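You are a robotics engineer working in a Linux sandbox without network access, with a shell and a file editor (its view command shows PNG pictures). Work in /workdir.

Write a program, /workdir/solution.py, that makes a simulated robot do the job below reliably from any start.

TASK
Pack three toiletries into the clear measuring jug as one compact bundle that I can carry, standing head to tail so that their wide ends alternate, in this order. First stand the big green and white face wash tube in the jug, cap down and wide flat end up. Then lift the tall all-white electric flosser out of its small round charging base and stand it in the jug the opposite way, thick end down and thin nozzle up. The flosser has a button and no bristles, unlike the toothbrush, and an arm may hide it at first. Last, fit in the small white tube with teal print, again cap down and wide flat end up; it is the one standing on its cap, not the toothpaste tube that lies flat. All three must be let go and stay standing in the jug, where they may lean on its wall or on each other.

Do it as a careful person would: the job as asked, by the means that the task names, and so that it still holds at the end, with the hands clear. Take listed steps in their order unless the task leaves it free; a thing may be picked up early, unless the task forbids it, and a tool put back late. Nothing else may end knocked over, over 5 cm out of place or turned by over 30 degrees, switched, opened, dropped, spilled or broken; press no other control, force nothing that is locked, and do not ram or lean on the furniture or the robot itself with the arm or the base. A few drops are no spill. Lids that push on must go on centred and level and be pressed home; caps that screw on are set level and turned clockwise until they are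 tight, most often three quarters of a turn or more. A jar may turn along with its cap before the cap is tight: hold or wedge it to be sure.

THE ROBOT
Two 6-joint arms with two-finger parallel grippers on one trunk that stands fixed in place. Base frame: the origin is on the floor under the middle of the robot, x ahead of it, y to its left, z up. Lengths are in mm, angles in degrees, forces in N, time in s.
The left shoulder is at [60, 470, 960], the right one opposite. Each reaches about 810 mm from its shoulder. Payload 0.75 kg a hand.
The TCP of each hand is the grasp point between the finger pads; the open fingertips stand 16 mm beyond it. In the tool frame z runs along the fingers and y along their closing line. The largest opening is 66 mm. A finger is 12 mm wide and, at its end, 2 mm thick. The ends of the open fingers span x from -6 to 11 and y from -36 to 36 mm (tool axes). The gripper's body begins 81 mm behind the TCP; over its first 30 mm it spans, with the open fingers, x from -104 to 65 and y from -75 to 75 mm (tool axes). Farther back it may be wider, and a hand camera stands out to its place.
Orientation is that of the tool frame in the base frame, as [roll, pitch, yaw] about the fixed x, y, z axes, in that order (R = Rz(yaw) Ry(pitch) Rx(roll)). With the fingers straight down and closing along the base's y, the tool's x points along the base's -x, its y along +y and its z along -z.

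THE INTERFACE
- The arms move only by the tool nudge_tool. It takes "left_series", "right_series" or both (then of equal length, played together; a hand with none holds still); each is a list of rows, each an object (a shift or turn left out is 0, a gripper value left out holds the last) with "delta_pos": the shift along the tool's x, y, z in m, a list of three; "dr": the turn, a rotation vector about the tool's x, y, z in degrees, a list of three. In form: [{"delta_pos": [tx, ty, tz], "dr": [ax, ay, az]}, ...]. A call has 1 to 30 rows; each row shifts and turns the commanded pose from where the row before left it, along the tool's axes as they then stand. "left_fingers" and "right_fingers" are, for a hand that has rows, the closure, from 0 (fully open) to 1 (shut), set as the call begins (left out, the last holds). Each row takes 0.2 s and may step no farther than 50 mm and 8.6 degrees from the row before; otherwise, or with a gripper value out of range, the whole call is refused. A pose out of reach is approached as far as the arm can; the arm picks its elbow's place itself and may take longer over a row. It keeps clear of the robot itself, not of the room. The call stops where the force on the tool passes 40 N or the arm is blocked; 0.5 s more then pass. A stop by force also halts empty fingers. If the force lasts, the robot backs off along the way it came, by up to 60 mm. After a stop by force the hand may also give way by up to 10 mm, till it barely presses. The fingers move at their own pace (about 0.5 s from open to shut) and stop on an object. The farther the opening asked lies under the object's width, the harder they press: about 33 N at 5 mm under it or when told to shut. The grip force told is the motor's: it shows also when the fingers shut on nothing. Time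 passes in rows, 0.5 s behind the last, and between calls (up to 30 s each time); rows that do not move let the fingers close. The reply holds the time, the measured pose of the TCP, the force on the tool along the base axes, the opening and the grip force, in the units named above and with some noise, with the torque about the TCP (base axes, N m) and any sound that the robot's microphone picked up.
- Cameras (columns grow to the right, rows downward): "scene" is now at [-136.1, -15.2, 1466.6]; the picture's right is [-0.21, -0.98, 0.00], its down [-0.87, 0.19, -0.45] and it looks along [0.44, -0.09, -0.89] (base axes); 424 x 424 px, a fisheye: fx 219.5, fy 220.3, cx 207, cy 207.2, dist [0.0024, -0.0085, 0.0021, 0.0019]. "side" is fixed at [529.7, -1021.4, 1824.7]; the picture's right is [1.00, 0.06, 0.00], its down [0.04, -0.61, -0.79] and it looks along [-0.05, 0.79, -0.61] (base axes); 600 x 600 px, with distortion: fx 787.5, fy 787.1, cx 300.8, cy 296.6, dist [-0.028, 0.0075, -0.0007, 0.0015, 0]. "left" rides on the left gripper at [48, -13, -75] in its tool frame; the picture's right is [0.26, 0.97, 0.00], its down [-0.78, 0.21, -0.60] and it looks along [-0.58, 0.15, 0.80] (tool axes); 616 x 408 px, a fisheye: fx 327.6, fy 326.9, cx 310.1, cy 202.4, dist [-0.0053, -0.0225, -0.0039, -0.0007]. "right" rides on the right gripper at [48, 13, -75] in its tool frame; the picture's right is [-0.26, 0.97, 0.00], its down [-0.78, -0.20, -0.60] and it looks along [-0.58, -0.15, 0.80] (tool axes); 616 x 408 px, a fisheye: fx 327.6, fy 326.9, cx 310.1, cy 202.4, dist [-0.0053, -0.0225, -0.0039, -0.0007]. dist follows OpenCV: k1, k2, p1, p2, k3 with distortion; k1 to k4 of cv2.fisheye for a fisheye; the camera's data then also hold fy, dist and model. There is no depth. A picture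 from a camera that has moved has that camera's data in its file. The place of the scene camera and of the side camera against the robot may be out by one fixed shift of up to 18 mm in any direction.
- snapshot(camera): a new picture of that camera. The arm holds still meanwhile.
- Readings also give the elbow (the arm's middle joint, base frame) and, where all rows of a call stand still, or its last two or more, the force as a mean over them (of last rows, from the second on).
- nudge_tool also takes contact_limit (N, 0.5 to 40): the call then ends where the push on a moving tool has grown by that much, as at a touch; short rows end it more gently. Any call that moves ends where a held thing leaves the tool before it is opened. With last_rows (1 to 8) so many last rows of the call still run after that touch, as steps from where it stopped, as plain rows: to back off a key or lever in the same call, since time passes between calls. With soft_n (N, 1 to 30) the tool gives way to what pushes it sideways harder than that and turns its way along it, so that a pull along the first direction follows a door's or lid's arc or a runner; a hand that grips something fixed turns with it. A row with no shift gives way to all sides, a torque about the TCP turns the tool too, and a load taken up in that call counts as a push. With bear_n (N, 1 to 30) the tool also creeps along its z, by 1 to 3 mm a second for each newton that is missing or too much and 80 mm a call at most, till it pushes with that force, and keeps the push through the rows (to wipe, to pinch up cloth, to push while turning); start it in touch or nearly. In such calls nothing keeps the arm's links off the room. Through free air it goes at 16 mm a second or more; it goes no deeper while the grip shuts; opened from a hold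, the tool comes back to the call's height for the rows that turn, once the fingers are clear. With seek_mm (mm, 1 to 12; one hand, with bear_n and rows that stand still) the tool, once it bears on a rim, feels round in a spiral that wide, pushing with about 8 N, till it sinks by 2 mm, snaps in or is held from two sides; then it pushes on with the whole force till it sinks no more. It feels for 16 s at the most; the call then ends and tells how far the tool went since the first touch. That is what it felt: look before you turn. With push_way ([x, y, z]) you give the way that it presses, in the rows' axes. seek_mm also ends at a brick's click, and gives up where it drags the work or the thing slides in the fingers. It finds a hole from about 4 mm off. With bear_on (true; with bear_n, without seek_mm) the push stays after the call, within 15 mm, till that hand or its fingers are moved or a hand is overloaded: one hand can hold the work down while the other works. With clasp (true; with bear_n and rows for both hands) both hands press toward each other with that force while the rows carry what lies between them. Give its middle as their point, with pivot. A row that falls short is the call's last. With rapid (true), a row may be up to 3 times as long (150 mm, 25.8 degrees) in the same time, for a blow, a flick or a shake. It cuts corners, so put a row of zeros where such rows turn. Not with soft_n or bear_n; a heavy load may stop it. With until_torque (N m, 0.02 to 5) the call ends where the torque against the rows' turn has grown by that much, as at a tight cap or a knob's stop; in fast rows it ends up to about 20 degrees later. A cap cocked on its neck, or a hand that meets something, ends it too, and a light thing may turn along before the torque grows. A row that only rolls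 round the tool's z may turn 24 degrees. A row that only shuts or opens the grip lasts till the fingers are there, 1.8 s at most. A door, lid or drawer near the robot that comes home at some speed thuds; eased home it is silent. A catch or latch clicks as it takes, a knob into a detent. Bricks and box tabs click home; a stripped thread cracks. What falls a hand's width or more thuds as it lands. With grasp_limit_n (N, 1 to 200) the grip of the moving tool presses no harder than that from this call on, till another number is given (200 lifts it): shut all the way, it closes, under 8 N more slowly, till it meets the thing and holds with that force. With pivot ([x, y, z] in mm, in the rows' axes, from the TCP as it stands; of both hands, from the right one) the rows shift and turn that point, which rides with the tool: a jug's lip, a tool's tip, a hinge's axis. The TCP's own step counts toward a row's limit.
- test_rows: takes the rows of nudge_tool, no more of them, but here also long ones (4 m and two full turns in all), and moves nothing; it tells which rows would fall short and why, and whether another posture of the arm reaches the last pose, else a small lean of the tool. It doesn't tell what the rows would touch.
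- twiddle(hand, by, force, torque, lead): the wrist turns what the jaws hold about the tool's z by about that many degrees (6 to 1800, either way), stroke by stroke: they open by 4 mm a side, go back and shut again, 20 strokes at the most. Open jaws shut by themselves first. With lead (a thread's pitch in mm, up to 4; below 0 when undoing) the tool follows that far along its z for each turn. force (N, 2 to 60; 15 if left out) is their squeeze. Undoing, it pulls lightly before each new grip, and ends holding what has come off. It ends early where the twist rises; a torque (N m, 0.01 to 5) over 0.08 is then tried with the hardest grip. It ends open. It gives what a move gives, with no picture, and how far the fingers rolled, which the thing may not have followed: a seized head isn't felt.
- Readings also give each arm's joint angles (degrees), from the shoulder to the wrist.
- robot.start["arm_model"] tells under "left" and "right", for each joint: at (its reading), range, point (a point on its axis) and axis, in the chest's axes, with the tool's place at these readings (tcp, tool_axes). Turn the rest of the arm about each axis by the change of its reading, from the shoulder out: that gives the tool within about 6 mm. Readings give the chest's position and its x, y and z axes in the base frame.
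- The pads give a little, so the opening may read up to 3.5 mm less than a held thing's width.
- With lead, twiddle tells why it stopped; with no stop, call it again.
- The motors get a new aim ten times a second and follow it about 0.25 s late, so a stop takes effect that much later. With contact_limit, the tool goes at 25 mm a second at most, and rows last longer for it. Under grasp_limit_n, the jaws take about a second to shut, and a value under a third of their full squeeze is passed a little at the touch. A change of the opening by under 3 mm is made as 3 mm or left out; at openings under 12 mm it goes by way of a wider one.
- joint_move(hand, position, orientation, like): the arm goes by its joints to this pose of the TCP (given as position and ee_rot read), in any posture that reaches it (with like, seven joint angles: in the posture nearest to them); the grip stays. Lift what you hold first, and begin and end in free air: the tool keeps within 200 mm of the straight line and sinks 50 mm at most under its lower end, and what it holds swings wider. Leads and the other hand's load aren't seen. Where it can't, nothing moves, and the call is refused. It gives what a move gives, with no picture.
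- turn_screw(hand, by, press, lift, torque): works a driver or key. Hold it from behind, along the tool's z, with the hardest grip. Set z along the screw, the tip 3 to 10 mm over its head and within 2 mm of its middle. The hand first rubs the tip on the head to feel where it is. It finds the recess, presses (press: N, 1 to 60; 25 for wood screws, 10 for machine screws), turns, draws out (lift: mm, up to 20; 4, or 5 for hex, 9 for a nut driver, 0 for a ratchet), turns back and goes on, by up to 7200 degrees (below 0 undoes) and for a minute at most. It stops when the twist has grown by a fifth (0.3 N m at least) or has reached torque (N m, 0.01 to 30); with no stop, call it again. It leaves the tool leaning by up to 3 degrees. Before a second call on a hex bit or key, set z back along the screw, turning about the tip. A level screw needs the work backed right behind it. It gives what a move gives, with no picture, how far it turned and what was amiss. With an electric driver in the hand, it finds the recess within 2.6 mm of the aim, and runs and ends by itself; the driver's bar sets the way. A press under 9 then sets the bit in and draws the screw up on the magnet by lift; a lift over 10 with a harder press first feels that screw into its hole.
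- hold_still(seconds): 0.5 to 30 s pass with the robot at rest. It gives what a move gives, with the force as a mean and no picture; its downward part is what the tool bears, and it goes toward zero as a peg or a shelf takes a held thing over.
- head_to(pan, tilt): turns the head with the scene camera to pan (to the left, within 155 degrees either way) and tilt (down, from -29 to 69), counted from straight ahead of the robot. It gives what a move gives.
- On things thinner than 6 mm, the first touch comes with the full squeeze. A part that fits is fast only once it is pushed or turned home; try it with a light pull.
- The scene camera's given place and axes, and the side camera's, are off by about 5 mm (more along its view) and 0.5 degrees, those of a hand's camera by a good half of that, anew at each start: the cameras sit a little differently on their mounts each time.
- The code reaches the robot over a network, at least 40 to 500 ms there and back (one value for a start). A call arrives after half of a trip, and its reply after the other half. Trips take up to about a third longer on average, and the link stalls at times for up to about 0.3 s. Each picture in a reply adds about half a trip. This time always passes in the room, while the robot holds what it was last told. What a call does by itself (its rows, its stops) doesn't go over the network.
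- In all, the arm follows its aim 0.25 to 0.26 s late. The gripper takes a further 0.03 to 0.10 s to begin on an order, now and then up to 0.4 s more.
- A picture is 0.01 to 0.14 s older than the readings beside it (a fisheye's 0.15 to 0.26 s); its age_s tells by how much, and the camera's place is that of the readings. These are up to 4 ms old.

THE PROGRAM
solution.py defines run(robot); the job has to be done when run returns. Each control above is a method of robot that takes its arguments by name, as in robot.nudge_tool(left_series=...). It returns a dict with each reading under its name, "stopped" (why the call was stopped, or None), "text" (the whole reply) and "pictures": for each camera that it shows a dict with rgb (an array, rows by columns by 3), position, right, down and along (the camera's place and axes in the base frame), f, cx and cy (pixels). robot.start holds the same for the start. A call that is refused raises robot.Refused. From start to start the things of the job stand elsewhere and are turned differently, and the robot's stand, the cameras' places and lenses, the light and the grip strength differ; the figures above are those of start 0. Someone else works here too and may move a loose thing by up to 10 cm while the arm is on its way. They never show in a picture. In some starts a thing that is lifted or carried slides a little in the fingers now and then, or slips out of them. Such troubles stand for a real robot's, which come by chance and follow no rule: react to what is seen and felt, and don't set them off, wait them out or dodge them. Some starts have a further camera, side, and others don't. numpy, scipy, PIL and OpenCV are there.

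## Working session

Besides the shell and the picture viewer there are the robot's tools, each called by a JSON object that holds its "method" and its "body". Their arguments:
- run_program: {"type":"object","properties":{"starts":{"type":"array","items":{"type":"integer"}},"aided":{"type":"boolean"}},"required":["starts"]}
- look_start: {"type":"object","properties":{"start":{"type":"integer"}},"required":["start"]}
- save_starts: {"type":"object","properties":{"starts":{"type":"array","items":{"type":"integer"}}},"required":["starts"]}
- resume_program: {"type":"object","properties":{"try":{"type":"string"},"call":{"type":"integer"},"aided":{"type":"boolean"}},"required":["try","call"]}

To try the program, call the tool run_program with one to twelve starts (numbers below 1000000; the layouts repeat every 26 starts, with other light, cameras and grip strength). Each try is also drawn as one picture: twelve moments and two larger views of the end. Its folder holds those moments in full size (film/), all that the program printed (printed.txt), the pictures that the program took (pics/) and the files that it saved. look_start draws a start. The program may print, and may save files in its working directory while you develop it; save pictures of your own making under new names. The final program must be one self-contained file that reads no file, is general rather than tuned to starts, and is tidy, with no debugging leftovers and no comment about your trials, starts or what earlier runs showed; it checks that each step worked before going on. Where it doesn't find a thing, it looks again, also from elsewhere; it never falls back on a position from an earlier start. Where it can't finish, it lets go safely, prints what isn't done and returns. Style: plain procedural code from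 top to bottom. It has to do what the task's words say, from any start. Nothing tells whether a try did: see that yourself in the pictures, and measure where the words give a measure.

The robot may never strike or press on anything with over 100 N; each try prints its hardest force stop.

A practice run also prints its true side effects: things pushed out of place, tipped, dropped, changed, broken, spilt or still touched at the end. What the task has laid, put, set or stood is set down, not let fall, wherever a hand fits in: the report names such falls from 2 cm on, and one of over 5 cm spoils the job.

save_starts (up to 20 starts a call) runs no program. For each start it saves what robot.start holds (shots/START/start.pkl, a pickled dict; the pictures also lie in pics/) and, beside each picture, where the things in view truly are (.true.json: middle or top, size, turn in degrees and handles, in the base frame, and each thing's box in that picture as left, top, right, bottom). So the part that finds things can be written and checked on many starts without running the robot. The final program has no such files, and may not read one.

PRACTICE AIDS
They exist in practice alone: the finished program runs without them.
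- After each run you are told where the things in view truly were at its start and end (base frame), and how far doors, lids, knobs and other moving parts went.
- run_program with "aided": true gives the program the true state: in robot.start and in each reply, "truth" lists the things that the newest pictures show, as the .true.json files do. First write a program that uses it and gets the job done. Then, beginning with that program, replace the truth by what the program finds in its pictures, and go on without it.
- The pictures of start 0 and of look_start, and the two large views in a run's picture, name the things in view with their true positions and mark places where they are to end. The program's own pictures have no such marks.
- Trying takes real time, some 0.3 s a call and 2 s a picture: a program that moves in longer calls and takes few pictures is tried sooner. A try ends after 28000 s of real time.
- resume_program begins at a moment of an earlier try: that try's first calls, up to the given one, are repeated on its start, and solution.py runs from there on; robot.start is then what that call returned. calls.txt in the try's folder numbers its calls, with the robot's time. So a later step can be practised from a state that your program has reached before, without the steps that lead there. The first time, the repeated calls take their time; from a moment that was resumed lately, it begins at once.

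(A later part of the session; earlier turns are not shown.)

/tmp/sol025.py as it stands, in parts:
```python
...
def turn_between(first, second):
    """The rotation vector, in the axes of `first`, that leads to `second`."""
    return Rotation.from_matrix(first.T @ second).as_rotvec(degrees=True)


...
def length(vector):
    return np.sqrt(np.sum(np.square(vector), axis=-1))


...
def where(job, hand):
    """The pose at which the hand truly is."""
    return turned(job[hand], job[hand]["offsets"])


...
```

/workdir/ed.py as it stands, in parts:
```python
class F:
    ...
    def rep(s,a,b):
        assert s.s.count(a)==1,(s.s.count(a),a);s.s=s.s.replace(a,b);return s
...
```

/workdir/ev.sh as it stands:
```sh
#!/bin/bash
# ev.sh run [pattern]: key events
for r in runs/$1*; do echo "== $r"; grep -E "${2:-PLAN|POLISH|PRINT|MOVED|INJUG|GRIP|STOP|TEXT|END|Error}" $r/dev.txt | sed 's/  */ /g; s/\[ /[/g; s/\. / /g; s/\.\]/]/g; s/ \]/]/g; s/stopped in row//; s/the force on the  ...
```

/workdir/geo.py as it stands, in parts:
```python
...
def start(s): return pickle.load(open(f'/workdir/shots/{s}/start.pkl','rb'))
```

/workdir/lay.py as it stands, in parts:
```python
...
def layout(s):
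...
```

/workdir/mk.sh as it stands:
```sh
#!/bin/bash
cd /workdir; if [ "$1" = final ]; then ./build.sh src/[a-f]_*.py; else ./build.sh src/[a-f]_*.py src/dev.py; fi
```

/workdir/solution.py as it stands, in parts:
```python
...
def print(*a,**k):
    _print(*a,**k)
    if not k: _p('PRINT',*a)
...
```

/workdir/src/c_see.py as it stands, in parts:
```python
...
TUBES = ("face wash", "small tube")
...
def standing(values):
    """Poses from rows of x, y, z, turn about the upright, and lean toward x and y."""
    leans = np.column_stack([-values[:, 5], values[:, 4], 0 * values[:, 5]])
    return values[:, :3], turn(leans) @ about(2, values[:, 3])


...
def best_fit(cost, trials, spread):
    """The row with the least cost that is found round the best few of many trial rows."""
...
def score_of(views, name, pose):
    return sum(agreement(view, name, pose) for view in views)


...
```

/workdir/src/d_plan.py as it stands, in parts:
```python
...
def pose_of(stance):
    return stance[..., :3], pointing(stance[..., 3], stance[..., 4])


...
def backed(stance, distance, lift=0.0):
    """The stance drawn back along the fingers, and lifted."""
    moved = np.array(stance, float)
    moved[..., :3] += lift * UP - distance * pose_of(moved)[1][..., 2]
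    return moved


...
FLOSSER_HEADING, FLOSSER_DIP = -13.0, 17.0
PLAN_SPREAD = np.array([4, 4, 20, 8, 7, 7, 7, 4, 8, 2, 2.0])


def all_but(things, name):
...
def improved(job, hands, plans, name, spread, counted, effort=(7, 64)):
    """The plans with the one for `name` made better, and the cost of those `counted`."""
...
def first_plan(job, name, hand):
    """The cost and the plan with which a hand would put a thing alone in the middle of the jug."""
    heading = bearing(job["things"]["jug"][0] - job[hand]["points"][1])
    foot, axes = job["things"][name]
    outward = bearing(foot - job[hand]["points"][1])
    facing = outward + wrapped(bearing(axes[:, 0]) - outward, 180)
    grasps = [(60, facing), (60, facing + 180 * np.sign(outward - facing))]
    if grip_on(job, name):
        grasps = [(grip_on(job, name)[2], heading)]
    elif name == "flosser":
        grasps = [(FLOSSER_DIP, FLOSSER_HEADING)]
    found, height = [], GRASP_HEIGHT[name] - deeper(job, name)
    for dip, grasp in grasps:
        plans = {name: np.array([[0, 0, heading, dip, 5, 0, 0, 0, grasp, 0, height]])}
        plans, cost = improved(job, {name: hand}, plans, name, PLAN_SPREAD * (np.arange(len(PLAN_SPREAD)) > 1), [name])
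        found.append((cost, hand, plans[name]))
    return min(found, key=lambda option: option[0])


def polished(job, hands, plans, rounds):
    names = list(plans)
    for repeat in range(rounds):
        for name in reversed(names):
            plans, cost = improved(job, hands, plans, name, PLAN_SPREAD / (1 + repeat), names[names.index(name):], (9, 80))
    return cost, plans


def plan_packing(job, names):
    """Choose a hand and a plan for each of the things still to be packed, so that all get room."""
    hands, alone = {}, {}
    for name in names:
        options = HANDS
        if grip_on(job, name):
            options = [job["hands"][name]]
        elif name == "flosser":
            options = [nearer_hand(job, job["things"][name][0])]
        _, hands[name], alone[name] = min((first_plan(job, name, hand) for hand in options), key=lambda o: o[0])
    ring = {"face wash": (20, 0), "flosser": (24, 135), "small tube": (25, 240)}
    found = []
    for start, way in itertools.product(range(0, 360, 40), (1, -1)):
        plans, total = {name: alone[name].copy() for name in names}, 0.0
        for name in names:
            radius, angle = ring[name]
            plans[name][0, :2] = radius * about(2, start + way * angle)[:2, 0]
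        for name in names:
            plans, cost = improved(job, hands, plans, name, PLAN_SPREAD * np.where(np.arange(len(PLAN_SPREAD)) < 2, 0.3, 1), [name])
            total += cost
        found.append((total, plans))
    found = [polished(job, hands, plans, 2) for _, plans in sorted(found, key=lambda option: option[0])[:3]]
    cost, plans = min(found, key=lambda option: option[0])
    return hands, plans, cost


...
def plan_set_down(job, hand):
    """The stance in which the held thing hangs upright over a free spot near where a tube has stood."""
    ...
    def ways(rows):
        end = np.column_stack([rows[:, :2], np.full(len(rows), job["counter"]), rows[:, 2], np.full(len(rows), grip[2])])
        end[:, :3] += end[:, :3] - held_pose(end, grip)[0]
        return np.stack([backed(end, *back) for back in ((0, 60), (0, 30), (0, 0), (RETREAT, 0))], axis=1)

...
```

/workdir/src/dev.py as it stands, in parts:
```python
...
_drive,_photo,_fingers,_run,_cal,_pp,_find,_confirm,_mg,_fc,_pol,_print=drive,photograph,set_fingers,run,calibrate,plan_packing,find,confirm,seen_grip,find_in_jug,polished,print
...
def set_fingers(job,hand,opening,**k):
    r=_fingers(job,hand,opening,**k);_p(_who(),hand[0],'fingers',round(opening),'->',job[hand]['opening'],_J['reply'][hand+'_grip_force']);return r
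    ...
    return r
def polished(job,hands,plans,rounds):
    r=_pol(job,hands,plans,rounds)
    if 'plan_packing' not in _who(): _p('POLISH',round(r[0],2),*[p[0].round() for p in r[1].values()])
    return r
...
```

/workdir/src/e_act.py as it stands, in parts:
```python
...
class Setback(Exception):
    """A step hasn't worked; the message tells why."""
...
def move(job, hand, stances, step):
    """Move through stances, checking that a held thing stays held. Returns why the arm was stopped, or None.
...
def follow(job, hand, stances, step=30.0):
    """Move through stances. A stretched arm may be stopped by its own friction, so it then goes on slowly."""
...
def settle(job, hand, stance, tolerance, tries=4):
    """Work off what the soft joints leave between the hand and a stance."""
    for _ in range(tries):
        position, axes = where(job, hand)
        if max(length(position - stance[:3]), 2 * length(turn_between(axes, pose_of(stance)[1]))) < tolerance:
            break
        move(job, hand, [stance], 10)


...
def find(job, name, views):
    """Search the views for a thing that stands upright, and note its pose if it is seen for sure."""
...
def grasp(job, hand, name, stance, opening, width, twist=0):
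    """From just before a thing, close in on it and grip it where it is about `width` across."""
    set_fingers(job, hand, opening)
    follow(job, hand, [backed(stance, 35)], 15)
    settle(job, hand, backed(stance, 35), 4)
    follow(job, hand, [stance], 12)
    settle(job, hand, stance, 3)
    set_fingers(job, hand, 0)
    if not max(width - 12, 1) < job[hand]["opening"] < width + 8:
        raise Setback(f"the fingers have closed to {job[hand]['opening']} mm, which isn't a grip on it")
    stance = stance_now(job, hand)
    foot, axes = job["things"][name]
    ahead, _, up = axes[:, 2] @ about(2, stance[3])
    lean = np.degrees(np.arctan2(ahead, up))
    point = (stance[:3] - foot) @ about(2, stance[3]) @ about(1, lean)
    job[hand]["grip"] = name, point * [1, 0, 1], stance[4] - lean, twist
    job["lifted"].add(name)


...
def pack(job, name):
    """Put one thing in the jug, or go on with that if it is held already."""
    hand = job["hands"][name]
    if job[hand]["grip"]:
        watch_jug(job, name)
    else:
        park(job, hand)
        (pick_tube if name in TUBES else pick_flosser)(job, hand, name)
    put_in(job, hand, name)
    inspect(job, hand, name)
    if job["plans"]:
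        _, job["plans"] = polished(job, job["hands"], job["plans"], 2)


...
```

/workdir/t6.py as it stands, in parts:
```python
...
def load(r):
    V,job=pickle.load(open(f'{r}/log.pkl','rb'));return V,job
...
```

```bash
cd /workdir && PYTHONPATH=. python3 - <<'E'
from ed import F
with F('src/e_act.py') as f:
    f.rep('''    """Work off what the soft joints leave between the hand and a stance."""
    for _ in range(tries):
        position, axes = where(job, hand)
        if max(length(position - stance[:3]), 2 * length(turn_between(axes, pose_of(stance)[1]))) < tolerance:
            break
        move(job, hand, [stance], 10)
''','''    """Work off what the soft joints leave between the hand and a stance. Returns the distance that remains."""
    for _ in range(tries):
        position, axes = where(job, hand)
        off = max(length(position - stance[:3]), 2 * length(turn_between(axes, pose_of(stance)[1])))
        if off < tolerance or move(job, hand, [stance], 10):
            break
    return length(where(job, hand)[0] - stance[:3])
''')
    f.rep('''    follow(job, hand, [backed(stance, 35)], 15)
    settle(job, hand, backed(stance, 35), 4)
    follow(job, hand, [stance], 12)
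    settle(job, hand, stance, 3)
    set_fingers(job, hand, 0)
''','''    for goal, step, tolerance in ((backed(stance, 35), 15, 4), (stance, 12, 3)):
        follow(job, hand, [goal], step)
        if settle(job, hand, goal, tolerance) > 10:
            move(job, hand, [backed(stance, 80)], 12)
            raise Setback("something holds up the hand on its way to it")
    set_fingers(job, hand, 0)
''')
E
cat > src/harness.py <<'E'

_survey=survey
def survey(job):
    job["vacated"]=np.array([424,56,900.]); job["lifted"].add("face wash"); job["slipped"].add("face wash")
    views=_survey(job)
    find(job,"small tube",views); find(job,"flosser",views)
    return views
E
./build.sh src/[a-f]_*.py src/dev.py src/harness.py
```

```text
(no output)
```

{"method": "resume_program", "body": {"try": "025_start53", "call": 51, "aided": true}}

```text
start 53: the program ran to its end; ended at 677 s after 199 calls; force stops 2, the hardest at 40 N; side effects: none; picture: runs/029_start53/film.png
truly, at the start (base frame, mm): face wash tube middle [423.0, 55.0, 970.0], turned -137.0 degrees; jug top [475.0, -133.0, 904.0], turned -76.0 degrees; power flosser middle [778.0, 316.0, 1036.0], turned -78.0 degrees; muscle gel tube middle [354.0, -123.0, 956.0], turned 62.0 degrees; hairbrush middle [444.0, 172.0, 930.0], turned -7.0 degrees; white face cloth middle [479.0, 191.0, 907.0], its own corners [[336.0, 98.0, 905.0], [340.0, 102.0, 910.0], [639.0, 136.0, 908.0], [636.0, 139.0, 903.0]], 50% lying open; measuring jug middle [478.0, -147.0, 972.0], turned -76.0 degrees
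truly, at the end (base frame, mm): face wash tube middle [463.0, -155.0, 974.0], turned -160.0 degrees; jug top [474.0, -133.0, 904.0], turned -76.0 degrees; power flosser middle [502.0, -124.0, 1023.0], turned -131.0 degrees; muscle gel tube middle [461.0, -111.0, 960.0], turned 41.0 degrees; white face cloth middle [479.0, 191.0, 907.0], its own corners [[336.0, 98.0, 905.0], [340.0, 102.0, 910.0], [639.0, 136.0, 908.0], [636.0, 139.0, 903.0]], 50% lying open; hairbrush middle [444.0, 172.0, 930.0], turned -7.0 degrees; measuring jug middle [478.0, -147.0, 972.0], turned -76.0 degrees; flosser button middle [491.0, -114.0, 1026.0], slid to -0.0 (shut 0.0, open 2.0)
truly, parts that move: box clasp turns from 0 (shut) to 80 (open) degrees: -0 at the start, -0 to -0 on the way, -0 at the end; top vanity drawer slides from 0 (shut) to 380 (open) mm: 0 at the start, 0 to 0 on the way, 0 at the end; mirror light knob turns from 0 (shut) to 90 (open) degrees: 0 at the start, 0 to 0 on the way, 0 at the end; lighted mirror head turns from -10 (shut) to 32 (open) degrees: 29.6 at the start, 29.6 to 29.6 on the way, 29.6 at the end; soap pump slides from 0 (shut) to 12 (open) mm: -0 at the start, -0 to -0 on the way, -0 at the end; corner tap lever turns from 0 (shut) to 24 (open) degrees: -0 at the start, -0 to -0 on the way, -0 at the end; flosser button slides from 0 (shut) to 2 (open) mm: -0 at the start, -0 to -0 on the way, -0 at the end; white mirror head turns from -15 (shut) to 35 (open) degrees: 17.1 at the start, 17.1 to 17.1 on the way, 17.1 at the end
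All three stand in the jug.
```

```bash
cd /workdir; ./ev.sh 029 "PLAN|PRINT|MOVED|GRIP|STOP|TEXT|END|Error|EDGE|DRAG|INJUG"; grep -n -B4 -A4 STOP runs/029_start53/dev.txt | sed 's/  */ /g' | cut -c1-220
```

```text
== runs/029_start53
 235.3 EDGE 54.42 right [400.5 -69.5 920.7 59.8 32.7] mid [410.2 -41.3 913] -105.0
 235.3 DRAG 1.02 left [416.7 -15.5 927.9 -98.1 63.3] [410.9 46.9 927.9 -134.1 63.3]
 266.0 MOVED face wash tube [410 -43 913] -> [390 28 919] 130.0 98
 267.4 MOVED face wash tube [390 28 919] -> [391 28 913] 130.0 99
 286.1 EDGE 0.01 right [377.7 18.8 922.2 39.7 56.1] mid [390.6 29.8 912.1] -139.0
 313.7 GRIP face wash [12.8 -0 84.5 155.1] -> [13.6 0.2 86.3 153.4] 0.30 0.66
 335.5 GRIP face wash [13.6 0.2 86.3 153.4] -> [12.5 -0.9 86 151.6] 0.66 0.65
 351.9 GRIP face wash [12.5 -0.9 86 151.6] -> [12.1 -1.3 85.5 151.5] 0.70 0.65
 421.5 PLAN 3.23
 475.3 GRIP face wash [1.6 -0 114.8 49.5] -> [1.3 -0.1 115.5 49.6] 0.52
 482.4 GRIP face wash [1.3 -0.1 115.5 49.6] -> [1.1 -0.1 114.9 50] 0.54
 493.6 MOVED face wash tube [475 -155 994] -> [464 -156 974] -160.0 0
 503.9 INJUG face wash True [-10 -24] 1 0.63 0.6 0.6 | face [-11 -23] foot 904 tilt 0
 536.0 GRIP flosser [0.4 -0 185.5 19.6] -> [-1.6 -1 185.2 21.5] 0.27 0.42
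 538.8 GRIP flosser [-1.6 -1 185.2 21.5] -> [-2.5 -1.1 190.3 20.6] 0.19 0.44
 540.7 STOP  5 (left hand): the force on the tool passed its limit at 40 N (the readings are from after the stop); the commanded pose is now the mea
 542.1 STOP  4 (left hand): the force on the tool passed its limit at 40 N (the readings are from after the stop); the commanded pose is now the mea
 565.5 GRIP flosser [0.4 -0 190.5 19.6] -> [6.4 0.1 181 20.5] 0.26 0.47
 574.0 GRIP flosser [6.4 0.1 181 20.5] -> [6.5 0.2 181.2 20.2] 0.25 0.57
 581.5 GRIP flosser [6.5 0.2 181.2 20.2] -> [7.2 -0.3 182.7 20.3] 0.21 0.45
 585.3 MOVED power flosser [501 -120 1023] -> [504 -126 1023] -131.0 1
 594.9 INJUG face wash True [-10 -23] 0 0.61 0.5 0.7 | face [-11 -23] foot 904 tilt 0
 594.9 INJUG flosser True [27 9] 1 0.58 0.5 0.5 | flos [27 9] foot 904 tilt 0
 637.9 GRIP small tube [-1 -0 106.8 75.2] -> [-1.9 -0 106.6 75.5] 0.31
 645.0 GRIP small tube [-1.9 -0 106.6 75.5] -> [-1.7 0.1 106.3 75.4] 0.37
 655.0 MOVED muscle gel tube [461 -112 974] -> [461 -111 960] 41.0 0
 664.6 INJUG face wash True [-11 -24] 1 0.60 0.5 0.6 | face [-11 -22] foot 904 tilt 0
 664.6 INJUG flosser True [27 9] 1 0.39 0.2 0.5 | flos [28 9] foot 904 tilt 0
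 664.6 INJUG small tube True [-15 22] 2 0.60 0.5 0.6 | smal [-13 22] foot 904 tilt 0
 676.8 PRINT All three stand in the jug.
 676.8 END real 507
150- 538.8 pick_flosser l [ 778. 322. 1122. -13. 20.] e [ 2. -0. -4.] [-0. 0. 0.] F [-34. 9. -12.] op 3.8 29.1 q [37. -1. 28. 1.] mine [300.7 453.9] 938 0 | flos [303. 451.] foot 937 tilt 0
151- 538.8 pick_flosser PHOTO 42 l
152- 538.8 pick_flosser PHOTO 43 r
153- 538.8 GRIP flosser [ -1.6 -1. 185.2 21.5] -> [ -2.5 -1.1 190.3 20.6] 0.19 0.44
154: 540.7 STOP stopped in row 5 (left hand): the force on the tool passed its limit at 40 N (the readings are from after the stop); the commanded pose is now the mea
155- 540.7 pick_flosser l [ 772. 322. 1120. -13. 20.] e [220. -52. -75.] [-0. 1. 0.] F [-31. 8. -11.] op 3.8 29.0 q [41. -1. 26. 0.] mine [294.5 454.1] 932 1 | flos [297. 451.] foot 935 tilt 0
156: 542.1 STOP stopped in row 4 (left hand): the force on the tool passed its limit at 40 N (the readings are from after the stop); the commanded pose is now the mea
157- 542.1 pick_flosser l [ 770. 323. 1122. -13. 20.] e [218. -51. -73.] [-0. 0. 0.] F [-33. 8. -11.] op 3.8 29.5 q [42. -1. 26. 0.] mine [293. 454.9] 934 0 | flos [296. 452.] foot 937 tilt 0
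158- 551.1 pick_flosser l [ 547. 376. 1199. -13. 19.] e [-5. 1. 4.] [-0. -1. 0.] F [16. -5. 2.] op 3.8 28.6 q [101. 5. 16. -6.] mine [ 71.2 507. ] 1011 1 | flos [ 75. 507.] foot 1014 tilt 1
159- 556.6 losser/watch_jug/look/travel r [ 300. -260. 1149. 39. 58.] e [-2. -5. 3.] [ 0. -0. -0.] F [7. 9. 5.] op 66.1 0.1 q [104. -5. 70. 4.] 
160- 556.6 pick_flosser/watch_jug/look PHOTO 44 r
```

View /workdir/runs/029_start53/film.png

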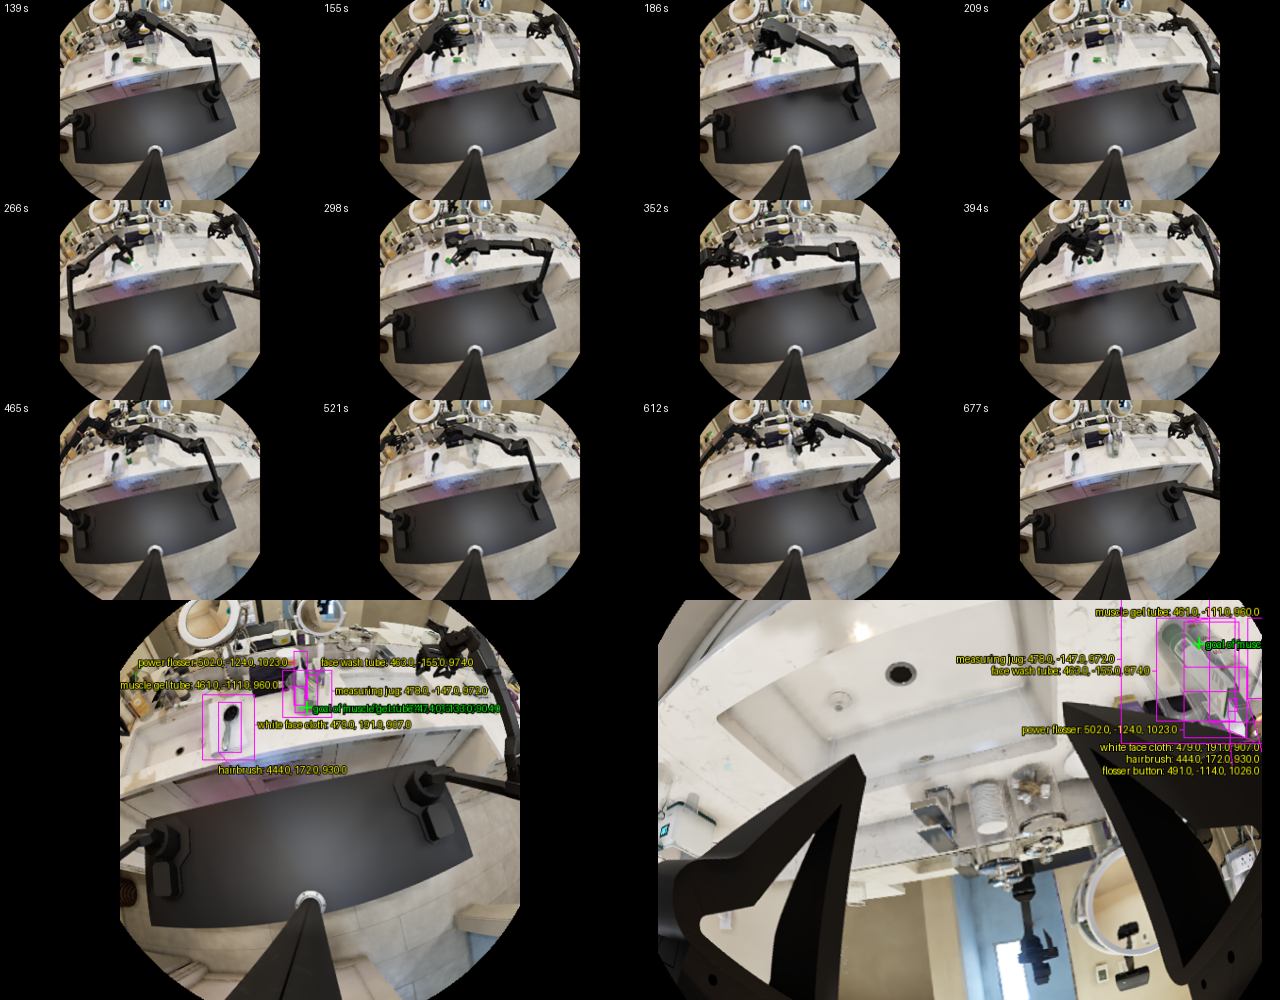

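```bash
cd /workdir && ./mk.sh final && cat src/b_cam.py src/c_see.py
```

```text
# ---------------------------------------------------------------- cameras

def photograph(job, hand):
    """A picture from a hand's camera, with the posture in which the arm took it."""
    view = dict(job["robot"].snapshot(camera=hand)["pictures"][hand], hand=hand)
    view.update({key: job[hand][key] for key in ("read", "axes", "points", "opening")})
    view["frame"] = np.array([view["right"], view["down"], view["along"]], float).T
    view["place"], view["sight"] = camera_poses([view], job[hand]["offsets"][None])
    view["place"], view["sight"] = view["place"][0], view["sight"][0]
    return view


def camera_poses(views, offsets):
    """True places and axes of cameras. Offsets: six joints, the mount's turn, the mount's shift."""
    axes, points, place, frame = (np.array([view[key] for view in views], float)
                                  for key in ("axes", "points", "position", "frame"))
    tool = np.array([view["read"][1] for view in views])
    rotation, shift = correction(axes, points, offsets)
    return (apply(rotation, place + apply(tool, offsets[:, 9:])) + shift,
            rotation @ turn(apply(tool, offsets[:, 6:9])) @ frame)


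def lens(view, angle):
    square, (k1, k2, k3, k4) = angle * angle, map(float, view["dist"])
    return 1 + square * (k1 + square * (k2 + square * (k3 + square * k4)))


def project(view, points):
    """Columns and rows at which points of the base frame show in a fisheye picture."""
    x, y, z = np.moveaxis(((points - view["place"]) @ view["sight"]).astype(np.float32), -1, 0)
    radius = np.hypot(x, y) + 1e-6
    angle = np.minimum(np.arctan2(radius, z), 1.3)
    scale = angle * lens(view, angle) / radius
    return np.float32(view["cx"] + view["f"] * scale * x), np.float32(view["cy"] + view["fy"] * scale * y)


def pixel_rays(view, pixels):
    """Unit directions, in the camera's axes, along which pixels look."""
    flat = (pixels - [view["cx"], view["cy"]]) / [view["f"], view["fy"]]
    angle = radius = length(flat)
    for _ in range(8):
        angle = radius / lens(view, angle)
    return np.column_stack([unit(flat) * np.sin(angle)[:, None], np.cos(angle)])


# ---------------------------------------------------------------- calibration

USUAL_DEPTH = 500.0
OFFSET_SPREAD = np.array([1, 0.7, 0.7, 3, 3, 3, 0.3, 0.3, 0.3, 2.5, 2.5, 2.5])


def matched_features(job, views):
    """Features of all views as rays and view numbers, and the pairs of them that look alike."""
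    sift, matcher = cv2.SIFT_create(contrastThreshold=0.015), cv2.BFMatcher()
    pixels, looks = [], []
    for view in views:
        grey = cv2.cvtColor(view["rgb"], cv2.COLOR_RGB2GRAY)
        keys, look = sift.detectAndCompute(grey, job[view["hand"]]["unhidden"])
        pixels.append(np.array([key.pt for key in keys]))
        looks.append(np.sqrt(look / look.sum(axis=1, keepdims=True)))
    counts = [len(found) for found in pixels]
    first = np.cumsum([0] + counts)
    pairs = []
    for i, j in itertools.combinations(range(len(views)), 2):
        for best, second in matcher.knnMatch(looks[i], looks[j], k=2):
            moved = length(pixels[i][best.queryIdx] - pixels[j][best.trainIdx]) > 4
            if best.distance < 0.85 * second.distance and moved:
                pairs.append((first[i] + best.queryIdx, first[j] + best.trainIdx))
    rays = np.concatenate([pixel_rays(view, found) for view, found in zip(views, pixels)])
    return rays, np.repeat(np.arange(len(views)), counts), np.array(pairs)


def robust_steps(errors, guess, spread, scale):
    """Gauss-Newton steps on errors in pixels, of which those far over `scale` hardly count."""
    for _ in range(3):
        error = errors(guess)
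        slope = np.array([errors(guess + 1e-3 * way) - error for way in np.eye(len(guess))]) / 1e-3
        weight = (2 / scale / (1 + (error / scale) ** 2)) ** 2
        normal = (slope * weight) @ slope.T + np.diag(spread ** -2.0)
        guess = guess - np.linalg.solve(normal, slope @ (weight * error) + guess / spread ** 2)
    return guess


def triangulate(places, rays, track, weight):
    """For each ray, the point that its track shows and the way to that from the ray's camera.

    A point is solved for as a direction from the track's first camera and a nearness, which stays
    sound where the cameras almost coincide. The way is in units of the point's distance from that camera.
    """
    first = np.unique(track, return_index=True)[1]
    apart = (places[first][track] - places) / USUAL_DEPTH
    terms = np.concatenate([np.broadcast_to(np.eye(3), (len(rays), 3, 3)), apart[..., None]], axis=2)
    across = terms - rays[:, :, None] * (rays[:, None, :] @ terms)
    ahead = np.c_[rays[first], np.zeros(len(first))]
    normal = 100 * ahead[:, :, None] * ahead[:, None, :] + np.diag([1e-9, 1e-9, 1e-9, 1e-6])
    np.add.at(normal, track, weight[:, None, None] * np.swapaxes(across, 1, 2) @ across)
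    solved = np.linalg.solve(normal, (100 * ahead + [0, 0, 0, 1e-6])[..., None])[track, :, 0]
    ways = apply(terms, solved)
    return places + USUAL_DEPTH * ways / solved[:, 3:], ways


def calibrate(job, views):
    """Find the joints' and camera mounts' offsets, and the counter's height, from the views.

    The offsets are those under which the lines of sight to the same features meet.
    Returns whether enough lines of sight agree; if not, nothing is changed.
    """
    for hand in HANDS:
        brightest = np.max([view["rgb"].max(axis=2) for view in views if view["hand"] == hand], axis=0)
        job[hand]["unhidden"] = cv2.erode(np.uint8(brightest > 75), np.ones((7, 7)))
    rays, owner, pairs = matched_features(job, views)
    arm_of = [HANDS.index(view["hand"]) for view in views]
    focal = views[0]["f"]

    def sight_lines(guess, chosen):
        places, sights = camera_poses(views, guess[:24].reshape(2, 12)[arm_of])
        return places[owner[chosen]], apply(sights[owner[chosen]], rays[chosen])

    def pair_errors(guess):
        places, lines = sight_lines(guess, pairs)
        normals = np.cross(unit(places[:, 1] - places[:, 0])[:, None], lines)
        return focal * np.sum(normals[:, 0] * lines[:, 1], axis=1) / length(normals.reshape(-1, 6))

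    def track_errors(guess):
        places, lines = sight_lines(guess, chosen)
        points, ways = triangulate(places, lines, track, weight)
        heights = points[on_counter, 2] - job["counter"] - guess[24]
        return np.r_[focal * np.cross(unit(ways), lines)[usable].ravel(), heights / 5]

    guess, spread = np.zeros(25), np.r_[OFFSET_SPREAD, OFFSET_SPREAD, 2]
    for scale in (20, 10, 5, 3, 1.5):
        guess = robust_steps(pair_errors, guess, spread, scale)
    pairs = pairs[np.abs(pair_errors(guess)) < 2]
    links = coo_matrix((np.ones(len(pairs)), pairs.T), shape=(len(rays), len(rays)))
    chosen = np.unique(pairs)
    track = np.unique(connected_components(links, directed=False)[1][chosen], return_inverse=True)[1]
    weight = np.ones(len(track))
    for scale in (10, 6, 4, 2.5, 1.5, 1):
        places, lines = sight_lines(guess, chosen)
        points, ways = triangulate(places, lines, track, weight)
        usable = np.sum((points - places) * lines, axis=1) > 120
        miss = focal * length(np.cross(unit(ways), lines))
        weight = 1 / np.maximum(length(ways), 0.2) ** 2 / (1 + (miss / scale) ** 2)
        on_counter = np.abs(points[:, 2] - job["counter"] - guess[24]) < min(4 * scale, 10)
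        on_counter &= (points[:, 0] > 200) & (points[:, 0] < 600)
        guess = robust_steps(track_errors, guess, spread, scale)
    if np.sum(usable & (miss < 1)) < 400:
        return False
    job["left"]["offsets"], job["right"]["offsets"] = guess[:12], guess[12:24]
    job["counter"] += guess[24]
    for view, place, sight in zip(views, *camera_poses(views, guess[:24].reshape(2, 12)[arm_of])):
        view["place"], view["sight"] = place, sight
    return True


# ---------------------------------------------------------------- the things

# Each thing's frame has its origin in the middle of its foot and z along its axis; x runs along
# a tube's flat end or toward the jug's handle. A profile lists height, half width, half thickness.
PROFILE = {
    "face wash": np.array([[0, 18.5, 18.5], [22, 18.5, 18.5], [26, 19.5, 19.5], [133, 30.5, 1.5], [140, 31, 1]]),
    "small tube": np.array([[0, 12, 12], [18, 12, 12], [21, 13, 13], [106, 19.5, 1.3], [112, 20, 1]]),
    "flosser": np.array([[0, 15.5, 15.5], [90, 15.2, 15.2], [158, 13.5, 13.5], [164, 10, 10], [169, 5, 5],
                         [212, 3, 3], [237, 2.5, 2.5]]),
    "jug": np.array([[0, 47, 47], [145, 59.7, 59.7]]),
}
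TUBES = ("face wash", "small tube")
JUG_FLOOR = 4.0
JUG_SPOUT = 72.0
FLOSSER_SEAT = 17.0


def height_of(name):
    return PROFILE[name][-1, 0]


def section(name, heights):
    """Half width and half thickness of a thing at these heights."""
    return [np.interp(heights, PROFILE[name][:, 0], PROFILE[name][:, column]) for column in (1, 2)]


def placed(pose, points):
    """Points of a thing's frame in the base frame; poses and points may both be many."""
    return pose[0][..., None, :] + points @ np.swapaxes(pose[1], -1, -2)


# ---------------------------------------------------------------- finding things

def tints(colour):
    """How much of the face wash's green, and of the small tube's teal, there is in each pixel."""
    red, green, blue = np.moveaxis(colour, 2, 0)
    return (np.minimum(green - red + 0.01, green - blue - 0.01),
            np.minimum(green - red, blue - red - 0.55 * np.maximum(green - blue, 0)))


def add_evidence(job, view):
    """Add maps of edge direction and of colour to a view; they are blank where the fingers hide it."""
    colour = np.sqrt(view["rgb"].astype(np.float32))
    seen = job[view["hand"]]["unhidden"].astype(np.float32)
    smooth = cv2.GaussianBlur(colour, (0, 0), 1.0)
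    across, down = (cv2.Sobel(smooth, -1, dx, 1 - dx, scale=1 / 8) for dx in (1, 0))
    xx, xy, yy = (cv2.GaussianBlur(np.mean(product, axis=2), (0, 0), 1.0)
                  for product in (across * across, across * down, down * down))
    strength = xx + yy
    scale = seen / (0.6 * strength + 0.4 * cv2.dilate(strength, np.ones((5, 5))) + 0.04 ** 2)
    view["edges"] = np.dstack([(xx - yy) * scale, 2 * xy * scale])
    shown = colour[seen > 0]
    white = np.median(shown[shown.sum(axis=1) >= np.median(shown.sum(axis=1))], axis=0)
    green, teal = tints(cv2.GaussianBlur(colour / white, (0, 0), 0.7))
    thin_lines = smooth / (cv2.morphologyEx(smooth, cv2.MORPH_CLOSE, np.ones((13, 13))) + 0.1)
    dim_teal = np.minimum(tints(thin_lines)[1], (0.97 - thin_lines[..., 0]) / 5)
    view["face wash"] = seen * np.clip(green / 0.06, 0, 1)
    view["small tube"] = seen * np.clip(np.maximum((teal - 0.005) / 0.06, dim_teal / 0.03), 0, 1)
    for name in TUBES:
        patches = cv2.morphologyEx(view[name], cv2.MORPH_TOPHAT, np.ones((61, 61)))
        view[name + " marks"] = cv2.dilate(patches, np.ones((5, 5)))
    view["seen"] = seen
    return view


def partly_hidden(view, name, spot, others):
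    """The view made blank where any of the others stands before the thing on `spot`."""
    clear = np.ones_like(view["seen"])
    for other, pose in others.items():
        if other != name and length(pose[0] - view["place"]) < length(spot - view["place"]):
            rings = np.array([arc(1, z, 0, 165, 12) * [wide, thick, 1] for z, wide, thick in PROFILE[other]])
            pixels = np.int32(np.stack(project(view, placed(pose, rings)), axis=-1))
            for lower, upper in zip(pixels, pixels[1:]):
                cv2.fillConvexPoly(clear, cv2.convexHull(np.r_[lower, upper]), 0)
    clear = cv2.erode(clear, np.ones((3, 3)))
    blanked = {key: view[key] * clear for key in ("seen",) + TUBES}
    return {**view, **blanked, "edges": view["edges"] * clear[..., None]}


def sample(picture, columns, rows):
    shape = columns.shape
    values = cv2.remap(picture, columns.reshape(len(columns), -1), rows.reshape(len(rows), -1), cv2.INTER_LINEAR)
    return values.reshape(shape + picture.shape[2:])


def along_edges(view, pose, line):
    """Summed agreement of a view's edges with a line of points, and the count of its pieces in sight."""
    columns, rows = project(view, placed(pose, line))
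    dx, dy = np.diff(columns), np.diff(rows)
    middle = columns[:, :-1] + dx / 2, rows[:, :-1] + dy / 2
    edges, square = sample(view["edges"], *middle), dx * dx + dy * dy + 1e-6
    weight = np.minimum(np.sqrt(square) / 8, 1)
    agree = ((dy * dy - dx * dx) * edges[..., 0] - 2 * dx * dy * edges[..., 1]) / square
    return np.array([np.sum(weight * agree, axis=1), np.sum(weight * sample(view["seen"], *middle), axis=1)])


def coloured(view, pose, name, inside, outside):
    """Summed excess of a thing's colour at the points `inside` over that at their points `outside`."""
    pixels = project(view, placed(pose, inside))
    around = np.mean([sample(view[name], *project(view, placed(pose, points))) for points in outside], axis=0)
    seen = sample(view["seen"], *pixels)
    return np.array([np.sum(sample(view[name], *pixels) - seen * around, axis=1), np.sum(seen, axis=1)])


def arc(radius, height, middle, spread, count):
    angles = np.radians(np.asarray(middle)[..., None] + np.linspace(-spread, spread, count))
    return np.stack([radius * np.cos(angles), radius * np.sin(angles), height + 0 * angles], axis=-1)


def outline(name, toward, heights):
    """The two side lines of a thing's outline, seen from the bearing `toward` of its frame."""
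    wide, thick = section(name, heights)
    x, y = (part(np.radians(toward + 90))[:, None] for part in (np.cos, np.sin))
    size = np.hypot(wide * x, thick * y)
    return [np.stack([side * wide ** 2 * x / size, side * thick ** 2 * y / size, heights + 0 * x], axis=-1)
            for side in (1, -1)]


def agreement(view, name, pose):
    """How well a view shows the thing at each of many poses: the score, and the most it could be."""
    eye = apply(np.swapaxes(pose[1], -1, -2), view["place"] - pose[0])
    toward, top, foot = bearing(eye), height_of(name), PROFILE[name][0, 1]
    lines = outline(name, toward, np.linspace(4, top - 8, 31 if name == "flosser" else 13))
    if name == "jug":
        lines += [arc(PROFILE[name][-1, 1], top, 0, 150, 31), arc(foot, 1, toward, 80, 13)]
        lines += [arc(foot - 2, JUG_FLOOR, toward + 180, 70, 7)]
    elif name == "flosser":
        lines += 2 * [*outline(name, toward, PROFILE[name][2:5, 0]), arc(foot, 1, toward, 70, 5)]
    if name not in TUBES:
        return sum(along_edges(view, pose, line) for line in lines)
    half = PROFILE[name][-1, 1]
    strip = np.outer(np.linspace(2 - half, half - 2, 12), [1, 0, 0]) + (top - 2.5) * UP
    lines += [strip[::2], arc(foot, 0, toward, 70, 5)]
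    total = sum(along_edges(view, pose, line) for line in lines)
    across = 6 * unit(np.cross(eye - top * UP, [1, 0, 0]))[:, None]
    total += 2 * coloured(view, pose, name, strip, [strip + across, strip - across])
    ends = strip[[0, -1]]
    total += 2 * coloured(view, pose, name, ends, [ends + [[-5, 0, 0], [5, 0, 0]]])
    if name == "face wash":
        beside = np.concatenate(outline(name, toward, np.array([8.0, 12.0, 16.0])), axis=1)
        total += 2 * coloured(view, pose, name, beside * [0.8, 0.8, 1], [beside * [1.25, 1.25, 1]])
    return total


def standing(values):
    """Poses from rows of x, y, z, turn about the upright, and lean toward x and y."""
    leans = np.column_stack([-values[:, 5], values[:, 4], 0 * values[:, 5]])
    return values[:, :3], turn(leans) @ about(2, values[:, 3])


def minimise(cost, guess, spread, rounds=12, size=200):
    """Search for the row of numbers with the least cost, by drawing ever closer round the best ones."""
    random = np.random.default_rng(0)
    trials = np.atleast_2d(guess)
    steps = random.normal(size=(size, trials.shape[1])) * spread
    for _ in range(rounds):
        trials = np.r_[trials, trials[random.integers(len(trials), size=size)] + steps]
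        costs = cost(trials)
        order = np.argsort(costs)[:size // 8]
        trials, least = trials[order], costs[order[0]]
        first, second = random.integers(len(trials), size=(2, size))
        spread = 0.7 * np.asarray(spread)
        steps = 0.7 * (trials[first] - trials[second]) + random.normal(size=steps.shape) * spread
    return trials[0], least


def best_fit(cost, trials, spread):
    """The row with the least cost that is found round the best few of many trial rows."""
    costs = np.concatenate([cost(part) for part in np.array_split(trials, len(trials) // 4000 + 1)])
    fits = []
    for _ in range(4):
        seed = trials[np.argmin(costs)]
        costs[length((trials - seed) * [1, 1, 0, 0, 2, 2]) < 15] = np.inf
        fits.append(minimise(cost, seed, spread, 8, 120))
    return min(fits, key=lambda fit: fit[1])[0]


def score_of(views, name, pose):
    return sum(agreement(view, name, pose) for view in views)


def share_seen(views, name, pose):
    """How much of what the views should show of a thing at this pose they do show."""
    score, most = score_of(views, name, (pose[0][None], pose[1][None]))[:, 0]
    return score / (most + 10)


def one_pose(poses):
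    return poses[0][0], poses[1][0]


def most_marked(name, views, poses):
    """The order of many poses by how much of a tube's colour the views show at its two ends."""
    ends = placed(poses, np.outer([20, height_of(name) - 2.5], UP))
    return np.argsort(-sum(sample(view[name + " marks"], *project(view, ends)).sum(axis=1) for view in views))


def locate(name, views, low, high, base):
    """The pose that fits best of an upright thing with its foot at height `base` between two corners."""
    grid = np.stack(np.meshgrid(np.arange(low[0], high[0], 4.0), np.arange(low[1], high[1], 4.0)), axis=-1)
    trials = np.zeros((grid.size // 2, 6))
    trials[:, :2], trials[:, 2] = grid.reshape(-1, 2), base
    if name in TUBES:
        trials = np.repeat(trials[most_marked(name, views, standing(trials))[:400]], 15, axis=0)
        trials[:, 3] = 12 * (np.arange(len(trials)) % 15)
    best = best_fit(lambda rows: -score_of(views, name, standing(rows))[0], trials, [3, 3, 0, 8 * (name in TUBES), 0, 0])
    if name == "jug":
        best[3] = handle_bearing(views, best)
    return one_pose(standing(best[None]))


def doubt(rows, known):
    """A mild cost for rows of `standing` that differ from the known one; it decides where the views don't."""
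    return 4 * np.log1p(length((rows - known) * [1, 1, 0, 0.3, 2, 2]) / 8)


def locate_again(name, views, pose):
    """The pose that fits best of an upright thing that is thought to be at the given one."""
    known, spread = np.r_[pose[0], bearing(pose[1][:, 0]), 0, 0], np.array([3, 3, 0, 12 * (name in TUBES), 0, 0])

    def cost(rows):
        return doubt(rows, known) - score_of(views, name, standing(rows))[0]

    trials = known + np.random.default_rng(0).normal(size=(1500, 6)) * spread * 2
    return one_pose(standing(minimise(cost, np.r_[known[None], trials], spread / 2, 8, 120)[0][None]))


def locate_lying(name, views, low, high, base):
    """The pose that fits best of a tube that lies on one of its faces, with its middle between two corners."""
    half = height_of(name) / 2
    (start, _, thick), (end, _, thin) = PROFILE[name][2:4]
    level, tilt = base + section(name, half)[1], 90 + np.degrees(np.arctan2(thick - thin, end - start))

    def poses(rows):
        axes = about(2, rows[:, 3]) @ about(1, rows[:, 4]) @ about(2, 90)
        return rows[:, :3] - half * axes[:, :, 2], axes

    grid = np.meshgrid(np.arange(low[0], high[0], 5.0), np.arange(low[1], high[1], 5.0), level, 0, tilt, 0)
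    grid, trials = np.stack(grid, axis=-1).reshape(-1, 6), []
    for heading in range(0, 360, 8):
        rows = grid + [0, 0, 0, heading, 0, 0]
        trials.append(rows[most_marked(name, views, poses(rows))[:200]])
    best = best_fit(lambda rows: -score_of(views, name, poses(rows))[0], np.concatenate(trials), [3, 3, 1, 3, 1.5, 0])
    return one_pose(poses(best[None]))


def locate_in_jug(name, views, jug, expected):
    """The pose that fits best of a thing that stands or leans in the jug, if in doubt near the expected one."""
    radius, top = PROFILE[name][0, 1], min(height_of(name), height_of("jug"))
    rim = np.array([[x, 0, top] for x in (-1, 1)]) * [section(name, top)[0] - section(name, top)[1], 1, 1]
    floor_room, rim_room = section("jug", np.array([0, top]))[0] - [radius, section(name, top)[1]]

    def poses(rows):
        foot, axes = standing(rows)
        return foot + np.outer(JUG_FLOOR + radius * length(axes[:, :2, 2]), UP), axes

    def cost(rows):
        pose = poses(rows)
        beyond = np.maximum(length(rows[:, :2] - jug[:2]) - floor_room, 0)
        beyond += np.maximum(length(placed(pose, rim)[..., :2] - jug[:2]).max(axis=1) - rim_room, 0)
        return beyond ** 2 / 3 + doubt(rows, known) - score_of(views, name, pose)[0]

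    spot = expected[0] if length(expected[0][:2] - jug[:2]) < floor_room + 10 else jug
    known = np.r_[spot[:2], jug[2], bearing(expected[1][:, 0]), np.degrees(np.arcsin(expected[1][:2, 2]))]
    random = np.random.default_rng(0)
    scatter = np.array([[3, 3, 0, 6, 2, 2], [8, 8, 0, 25, 6, 6], [22, 22, 0, 60, 18, 18]])
    trials = known + random.normal(size=(30000, 6)) * np.repeat(scatter, [500, 4500, 25000], axis=0)
    tops = trials[:, :2] + top * np.sin(np.radians(trials[:, 4:]))
    trials = trials[(length(trials[:, :2] - jug[:2]) < floor_room + 3) & (length(tops - jug[:2]) < rim_room + 3)]
    return one_pose(poses(best_fit(cost, np.r_[known[None], trials], [2, 2, 0, 6 * (name in TUBES), 1.5, 1.5])[None]))


def handle_bearing(views, jug):
    """The bearing of the jug's handle, from the edges of the handle and of the spout opposite it."""
    trials = np.tile(jug, (90, 1))
    trials[:, 3] = np.arange(90) * 4
    top = height_of("jug")
    lines = [np.linspace([-50, side * 33, top], [-JUG_SPOUT, 0, top], 6) for side in (1, -1)]
    for side, (out, up) in itertools.product((-7, 7), ((101, 137), (93, 129))):
        lines += [np.linspace([62, side, up], [out - 12, side, up], 4),
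                  np.linspace([out, side, up - 14], [out - 4, side, 45], 9)]
    weights = [2, 2] + [0.5] * 8
    score = sum(weight * along_edges(view, standing(trials), line)[0]
                for view in views for weight, line in zip(weights, lines))
    return trials[np.argmax(score), 3]
```

```bash
cd /workdir && cat > lint.py <<'E'
import ast,collections,re
s=open('solution.py').read();t=ast.parse(s)
for i,l in enumerate(s.splitlines(),1):
    if len(l)>120: print('LONG',i,len(l),l.strip()[:70])
    if l!=l.rstrip(): print('TRAIL',i)
use=collections.Counter(n.id for n in ast.walk(t) if isinstance(n,ast.Name) and isinstance(n.ctx,ast.Load))
for n in t.body:
    names=[n.name] if isinstance(n,(ast.FunctionDef,ast.ClassDef)) else [x.id for x in ast.walk(n) if isinstance(x,ast.Name) and isinstance(x.ctx,ast.Store)] if isinstance(n,ast.Assign) else [a.asname or a.name for a in n.names] if isinstance(n,(ast.Import,ast.ImportFrom)) else []
    for x in names:
        if not use[x] and x!='run': print('UNUSED',x)
    if isinstance(n,ast.FunctionDef):
        ld={x.id for x in ast.walk(n) if isinstance(x,ast.Name) and isinstance(x.ctx,ast.Load)}
        st={x.id for x in ast.walk(n) if isinstance(x,ast.Name) and isinstance(x.ctx,ast.Store)}|{a.arg for x in ast.walk(n) if isinstance(x,ast.arguments) for a in x.args}
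        if st-ld-{'_'}: print('LOCAL',n.name,st-ld-{'_'})
print(re.findall(r'open\(|pickle|truth|import time|TODO|debug',s), len(s.splitlines()))
E
python3 lint.py
```

```text
LONG 586 121 best = best_fit(lambda rows: -score_of(views, name, standing(rows))[0]
LONG 931 123 plans, cost = improved(job, hands, plans, name, PLAN_SPREAD / (1 + rep
LONG 953 132 plans, cost = improved(job, hands, plans, name, PLAN_SPREAD * np.where
LONG 1032 121 end = np.column_stack([rows[:, :2], np.full(len(rows), job["counter"])
[] 1635
```

```bash
cd /workdir && python3 - <<'E'
import glob,pickle,collections,numpy as np
c=collections.Counter();F=[]
for f in sorted(glob.glob('shots/*/start.pkl')):
    s=pickle.load(open(f,'rb'))
    for h in('left','right'):
        p=s['pictures'][h];c[(p.get('model'),p['rgb'].shape,len(p.get('dist',[])))]+=1;F.append(p['f'])
print(c,min(F),max(F))
E
PYTHONPATH=. python3 - <<'E'
from ed import F
with F('src/c_see.py') as f:
    f.rep('''    best = best_fit(lambda rows: -score_of(views, name, standing(rows))[0], trials, [3, 3, 0, 8 * (name in TUBES), 0, 0])
''','''    spread = [3, 3, 0, 8 * (name in TUBES), 0, 0]
    best = best_fit(lambda rows: -score_of(views, name, standing(rows))[0], trials, spread)
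''')
with F('src/d_plan.py') as f:
    f.rep('''PLAN_SPREAD = np.array([4, 4, 20, 8, 7, 7, 7, 4, 8, 2, 2.0])
''','''PLAN_SPREAD = np.array([4, 4, 20, 8, 7, 7, 7, 4, 8, 2, 2.0])
SPOT = np.arange(len(PLAN_SPREAD)) < 2
''')
    f.rep('''PLAN_SPREAD * (np.arange(len(PLAN_SPREAD)) > 1), [name])''','''PLAN_SPREAD * ~SPOT, [name])''')
    f.rep('''PLAN_SPREAD * np.where(np.arange(len(PLAN_SPREAD)) < 2, 0.3, 1), [name])''','''PLAN_SPREAD * np.where(SPOT, 0.3, 1), [name])''')
    f.rep('''def polished(job, hands, plans, rounds):
    names = list(plans)
    for repeat in range(rounds):
        for name in reversed(names):
            plans, cost = improved(job, hands, plans, name, PLAN_SPREAD / (1 + repeat), names[names.index(name):], (9, 80))
    return cost, plans
''','''def polished(job, hands, plans):
    """The cost and the plans, after each has been fitted to the others, from the last thing to the first."""
    names = list(plans)
    for spread, name in itertools.product((PLAN_SPREAD, PLAN_SPREAD / 2), reversed(names)):
        plans, cost = improved(job, hands, plans, name, spread, names[names.index(name):], (9, 80))
    return cost, plans
''')
    f.rep("polished(job, hands, plans, 2) for","polished(job, hands, plans) for")
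    f.rep('''        end = np.column_stack([rows[:, :2], np.full(len(rows), job["counter"]), rows[:, 2], np.full(len(rows), grip[2])])
''','''        end = rows @ np.eye(5)[[0, 1, 3]] + [0, 0, job["counter"], 0, grip[2]]
''')
with F('src/e_act.py') as f:
    f.rep('polished(job, job["hands"], job["plans"], 2)','polished(job, job["hands"], job["plans"])')
with F('src/dev.py') as f:
    f.rep('def polished(job,hands,plans,rounds):\n    r=_pol(job,hands,plans,rounds)','def polished(job,hands,plans):\n    r=_pol(job,hands,plans)')
E
./mk.sh final && python3 lint.py && OMP_NUM_THREADS=1 python3 lay.py 0 9 && OMP_NUM_THREADS=1 python3 - <<'E'
from lay import *
job=layout(1);job['vacated']=job['things']['face wash'][0].copy()
job['right']['grip']=('face wash',np.array([12.,0,85]),152.,90)
print(plan_set_down(job,'right'))
E
```

```text
Counter({('fisheye', (408, 616, 3), 4): 80}) 327.6 327.6
[] 1637
 0  2.27 |r dip 58 ln  5  0 r 23 g  1 dr  4 H 11 T 12 w 578|l dip 19 ln  5  1 r 28 g  0 dr  1 H 32 T 10 w 569|r dip 72 ln 14 -0 r 28 g  4 dr 16 H  7 T 14 w 588 12
 9  4.46 |l dip 60 ln 13  1 r 24 g  0 dr  3 H 12 T 12 w 571|l dip 19 ln  3  2 r 28 g  0 dr  1 H 32 T 10 w 559|r dip 57 ln  9 -3 r 25 g  6 dr 19 H  1 T 11 w 592 12
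[ 411.7   50.9 1045.   200.   152. ]
```

```bash
cd /workdir && ./mk.sh final && md5sum solution.py && rm -rf src_030 && cp -r src src_030
```

```text
27ee83ac1d48a5dcd406c203655c4f36  solution.py
```

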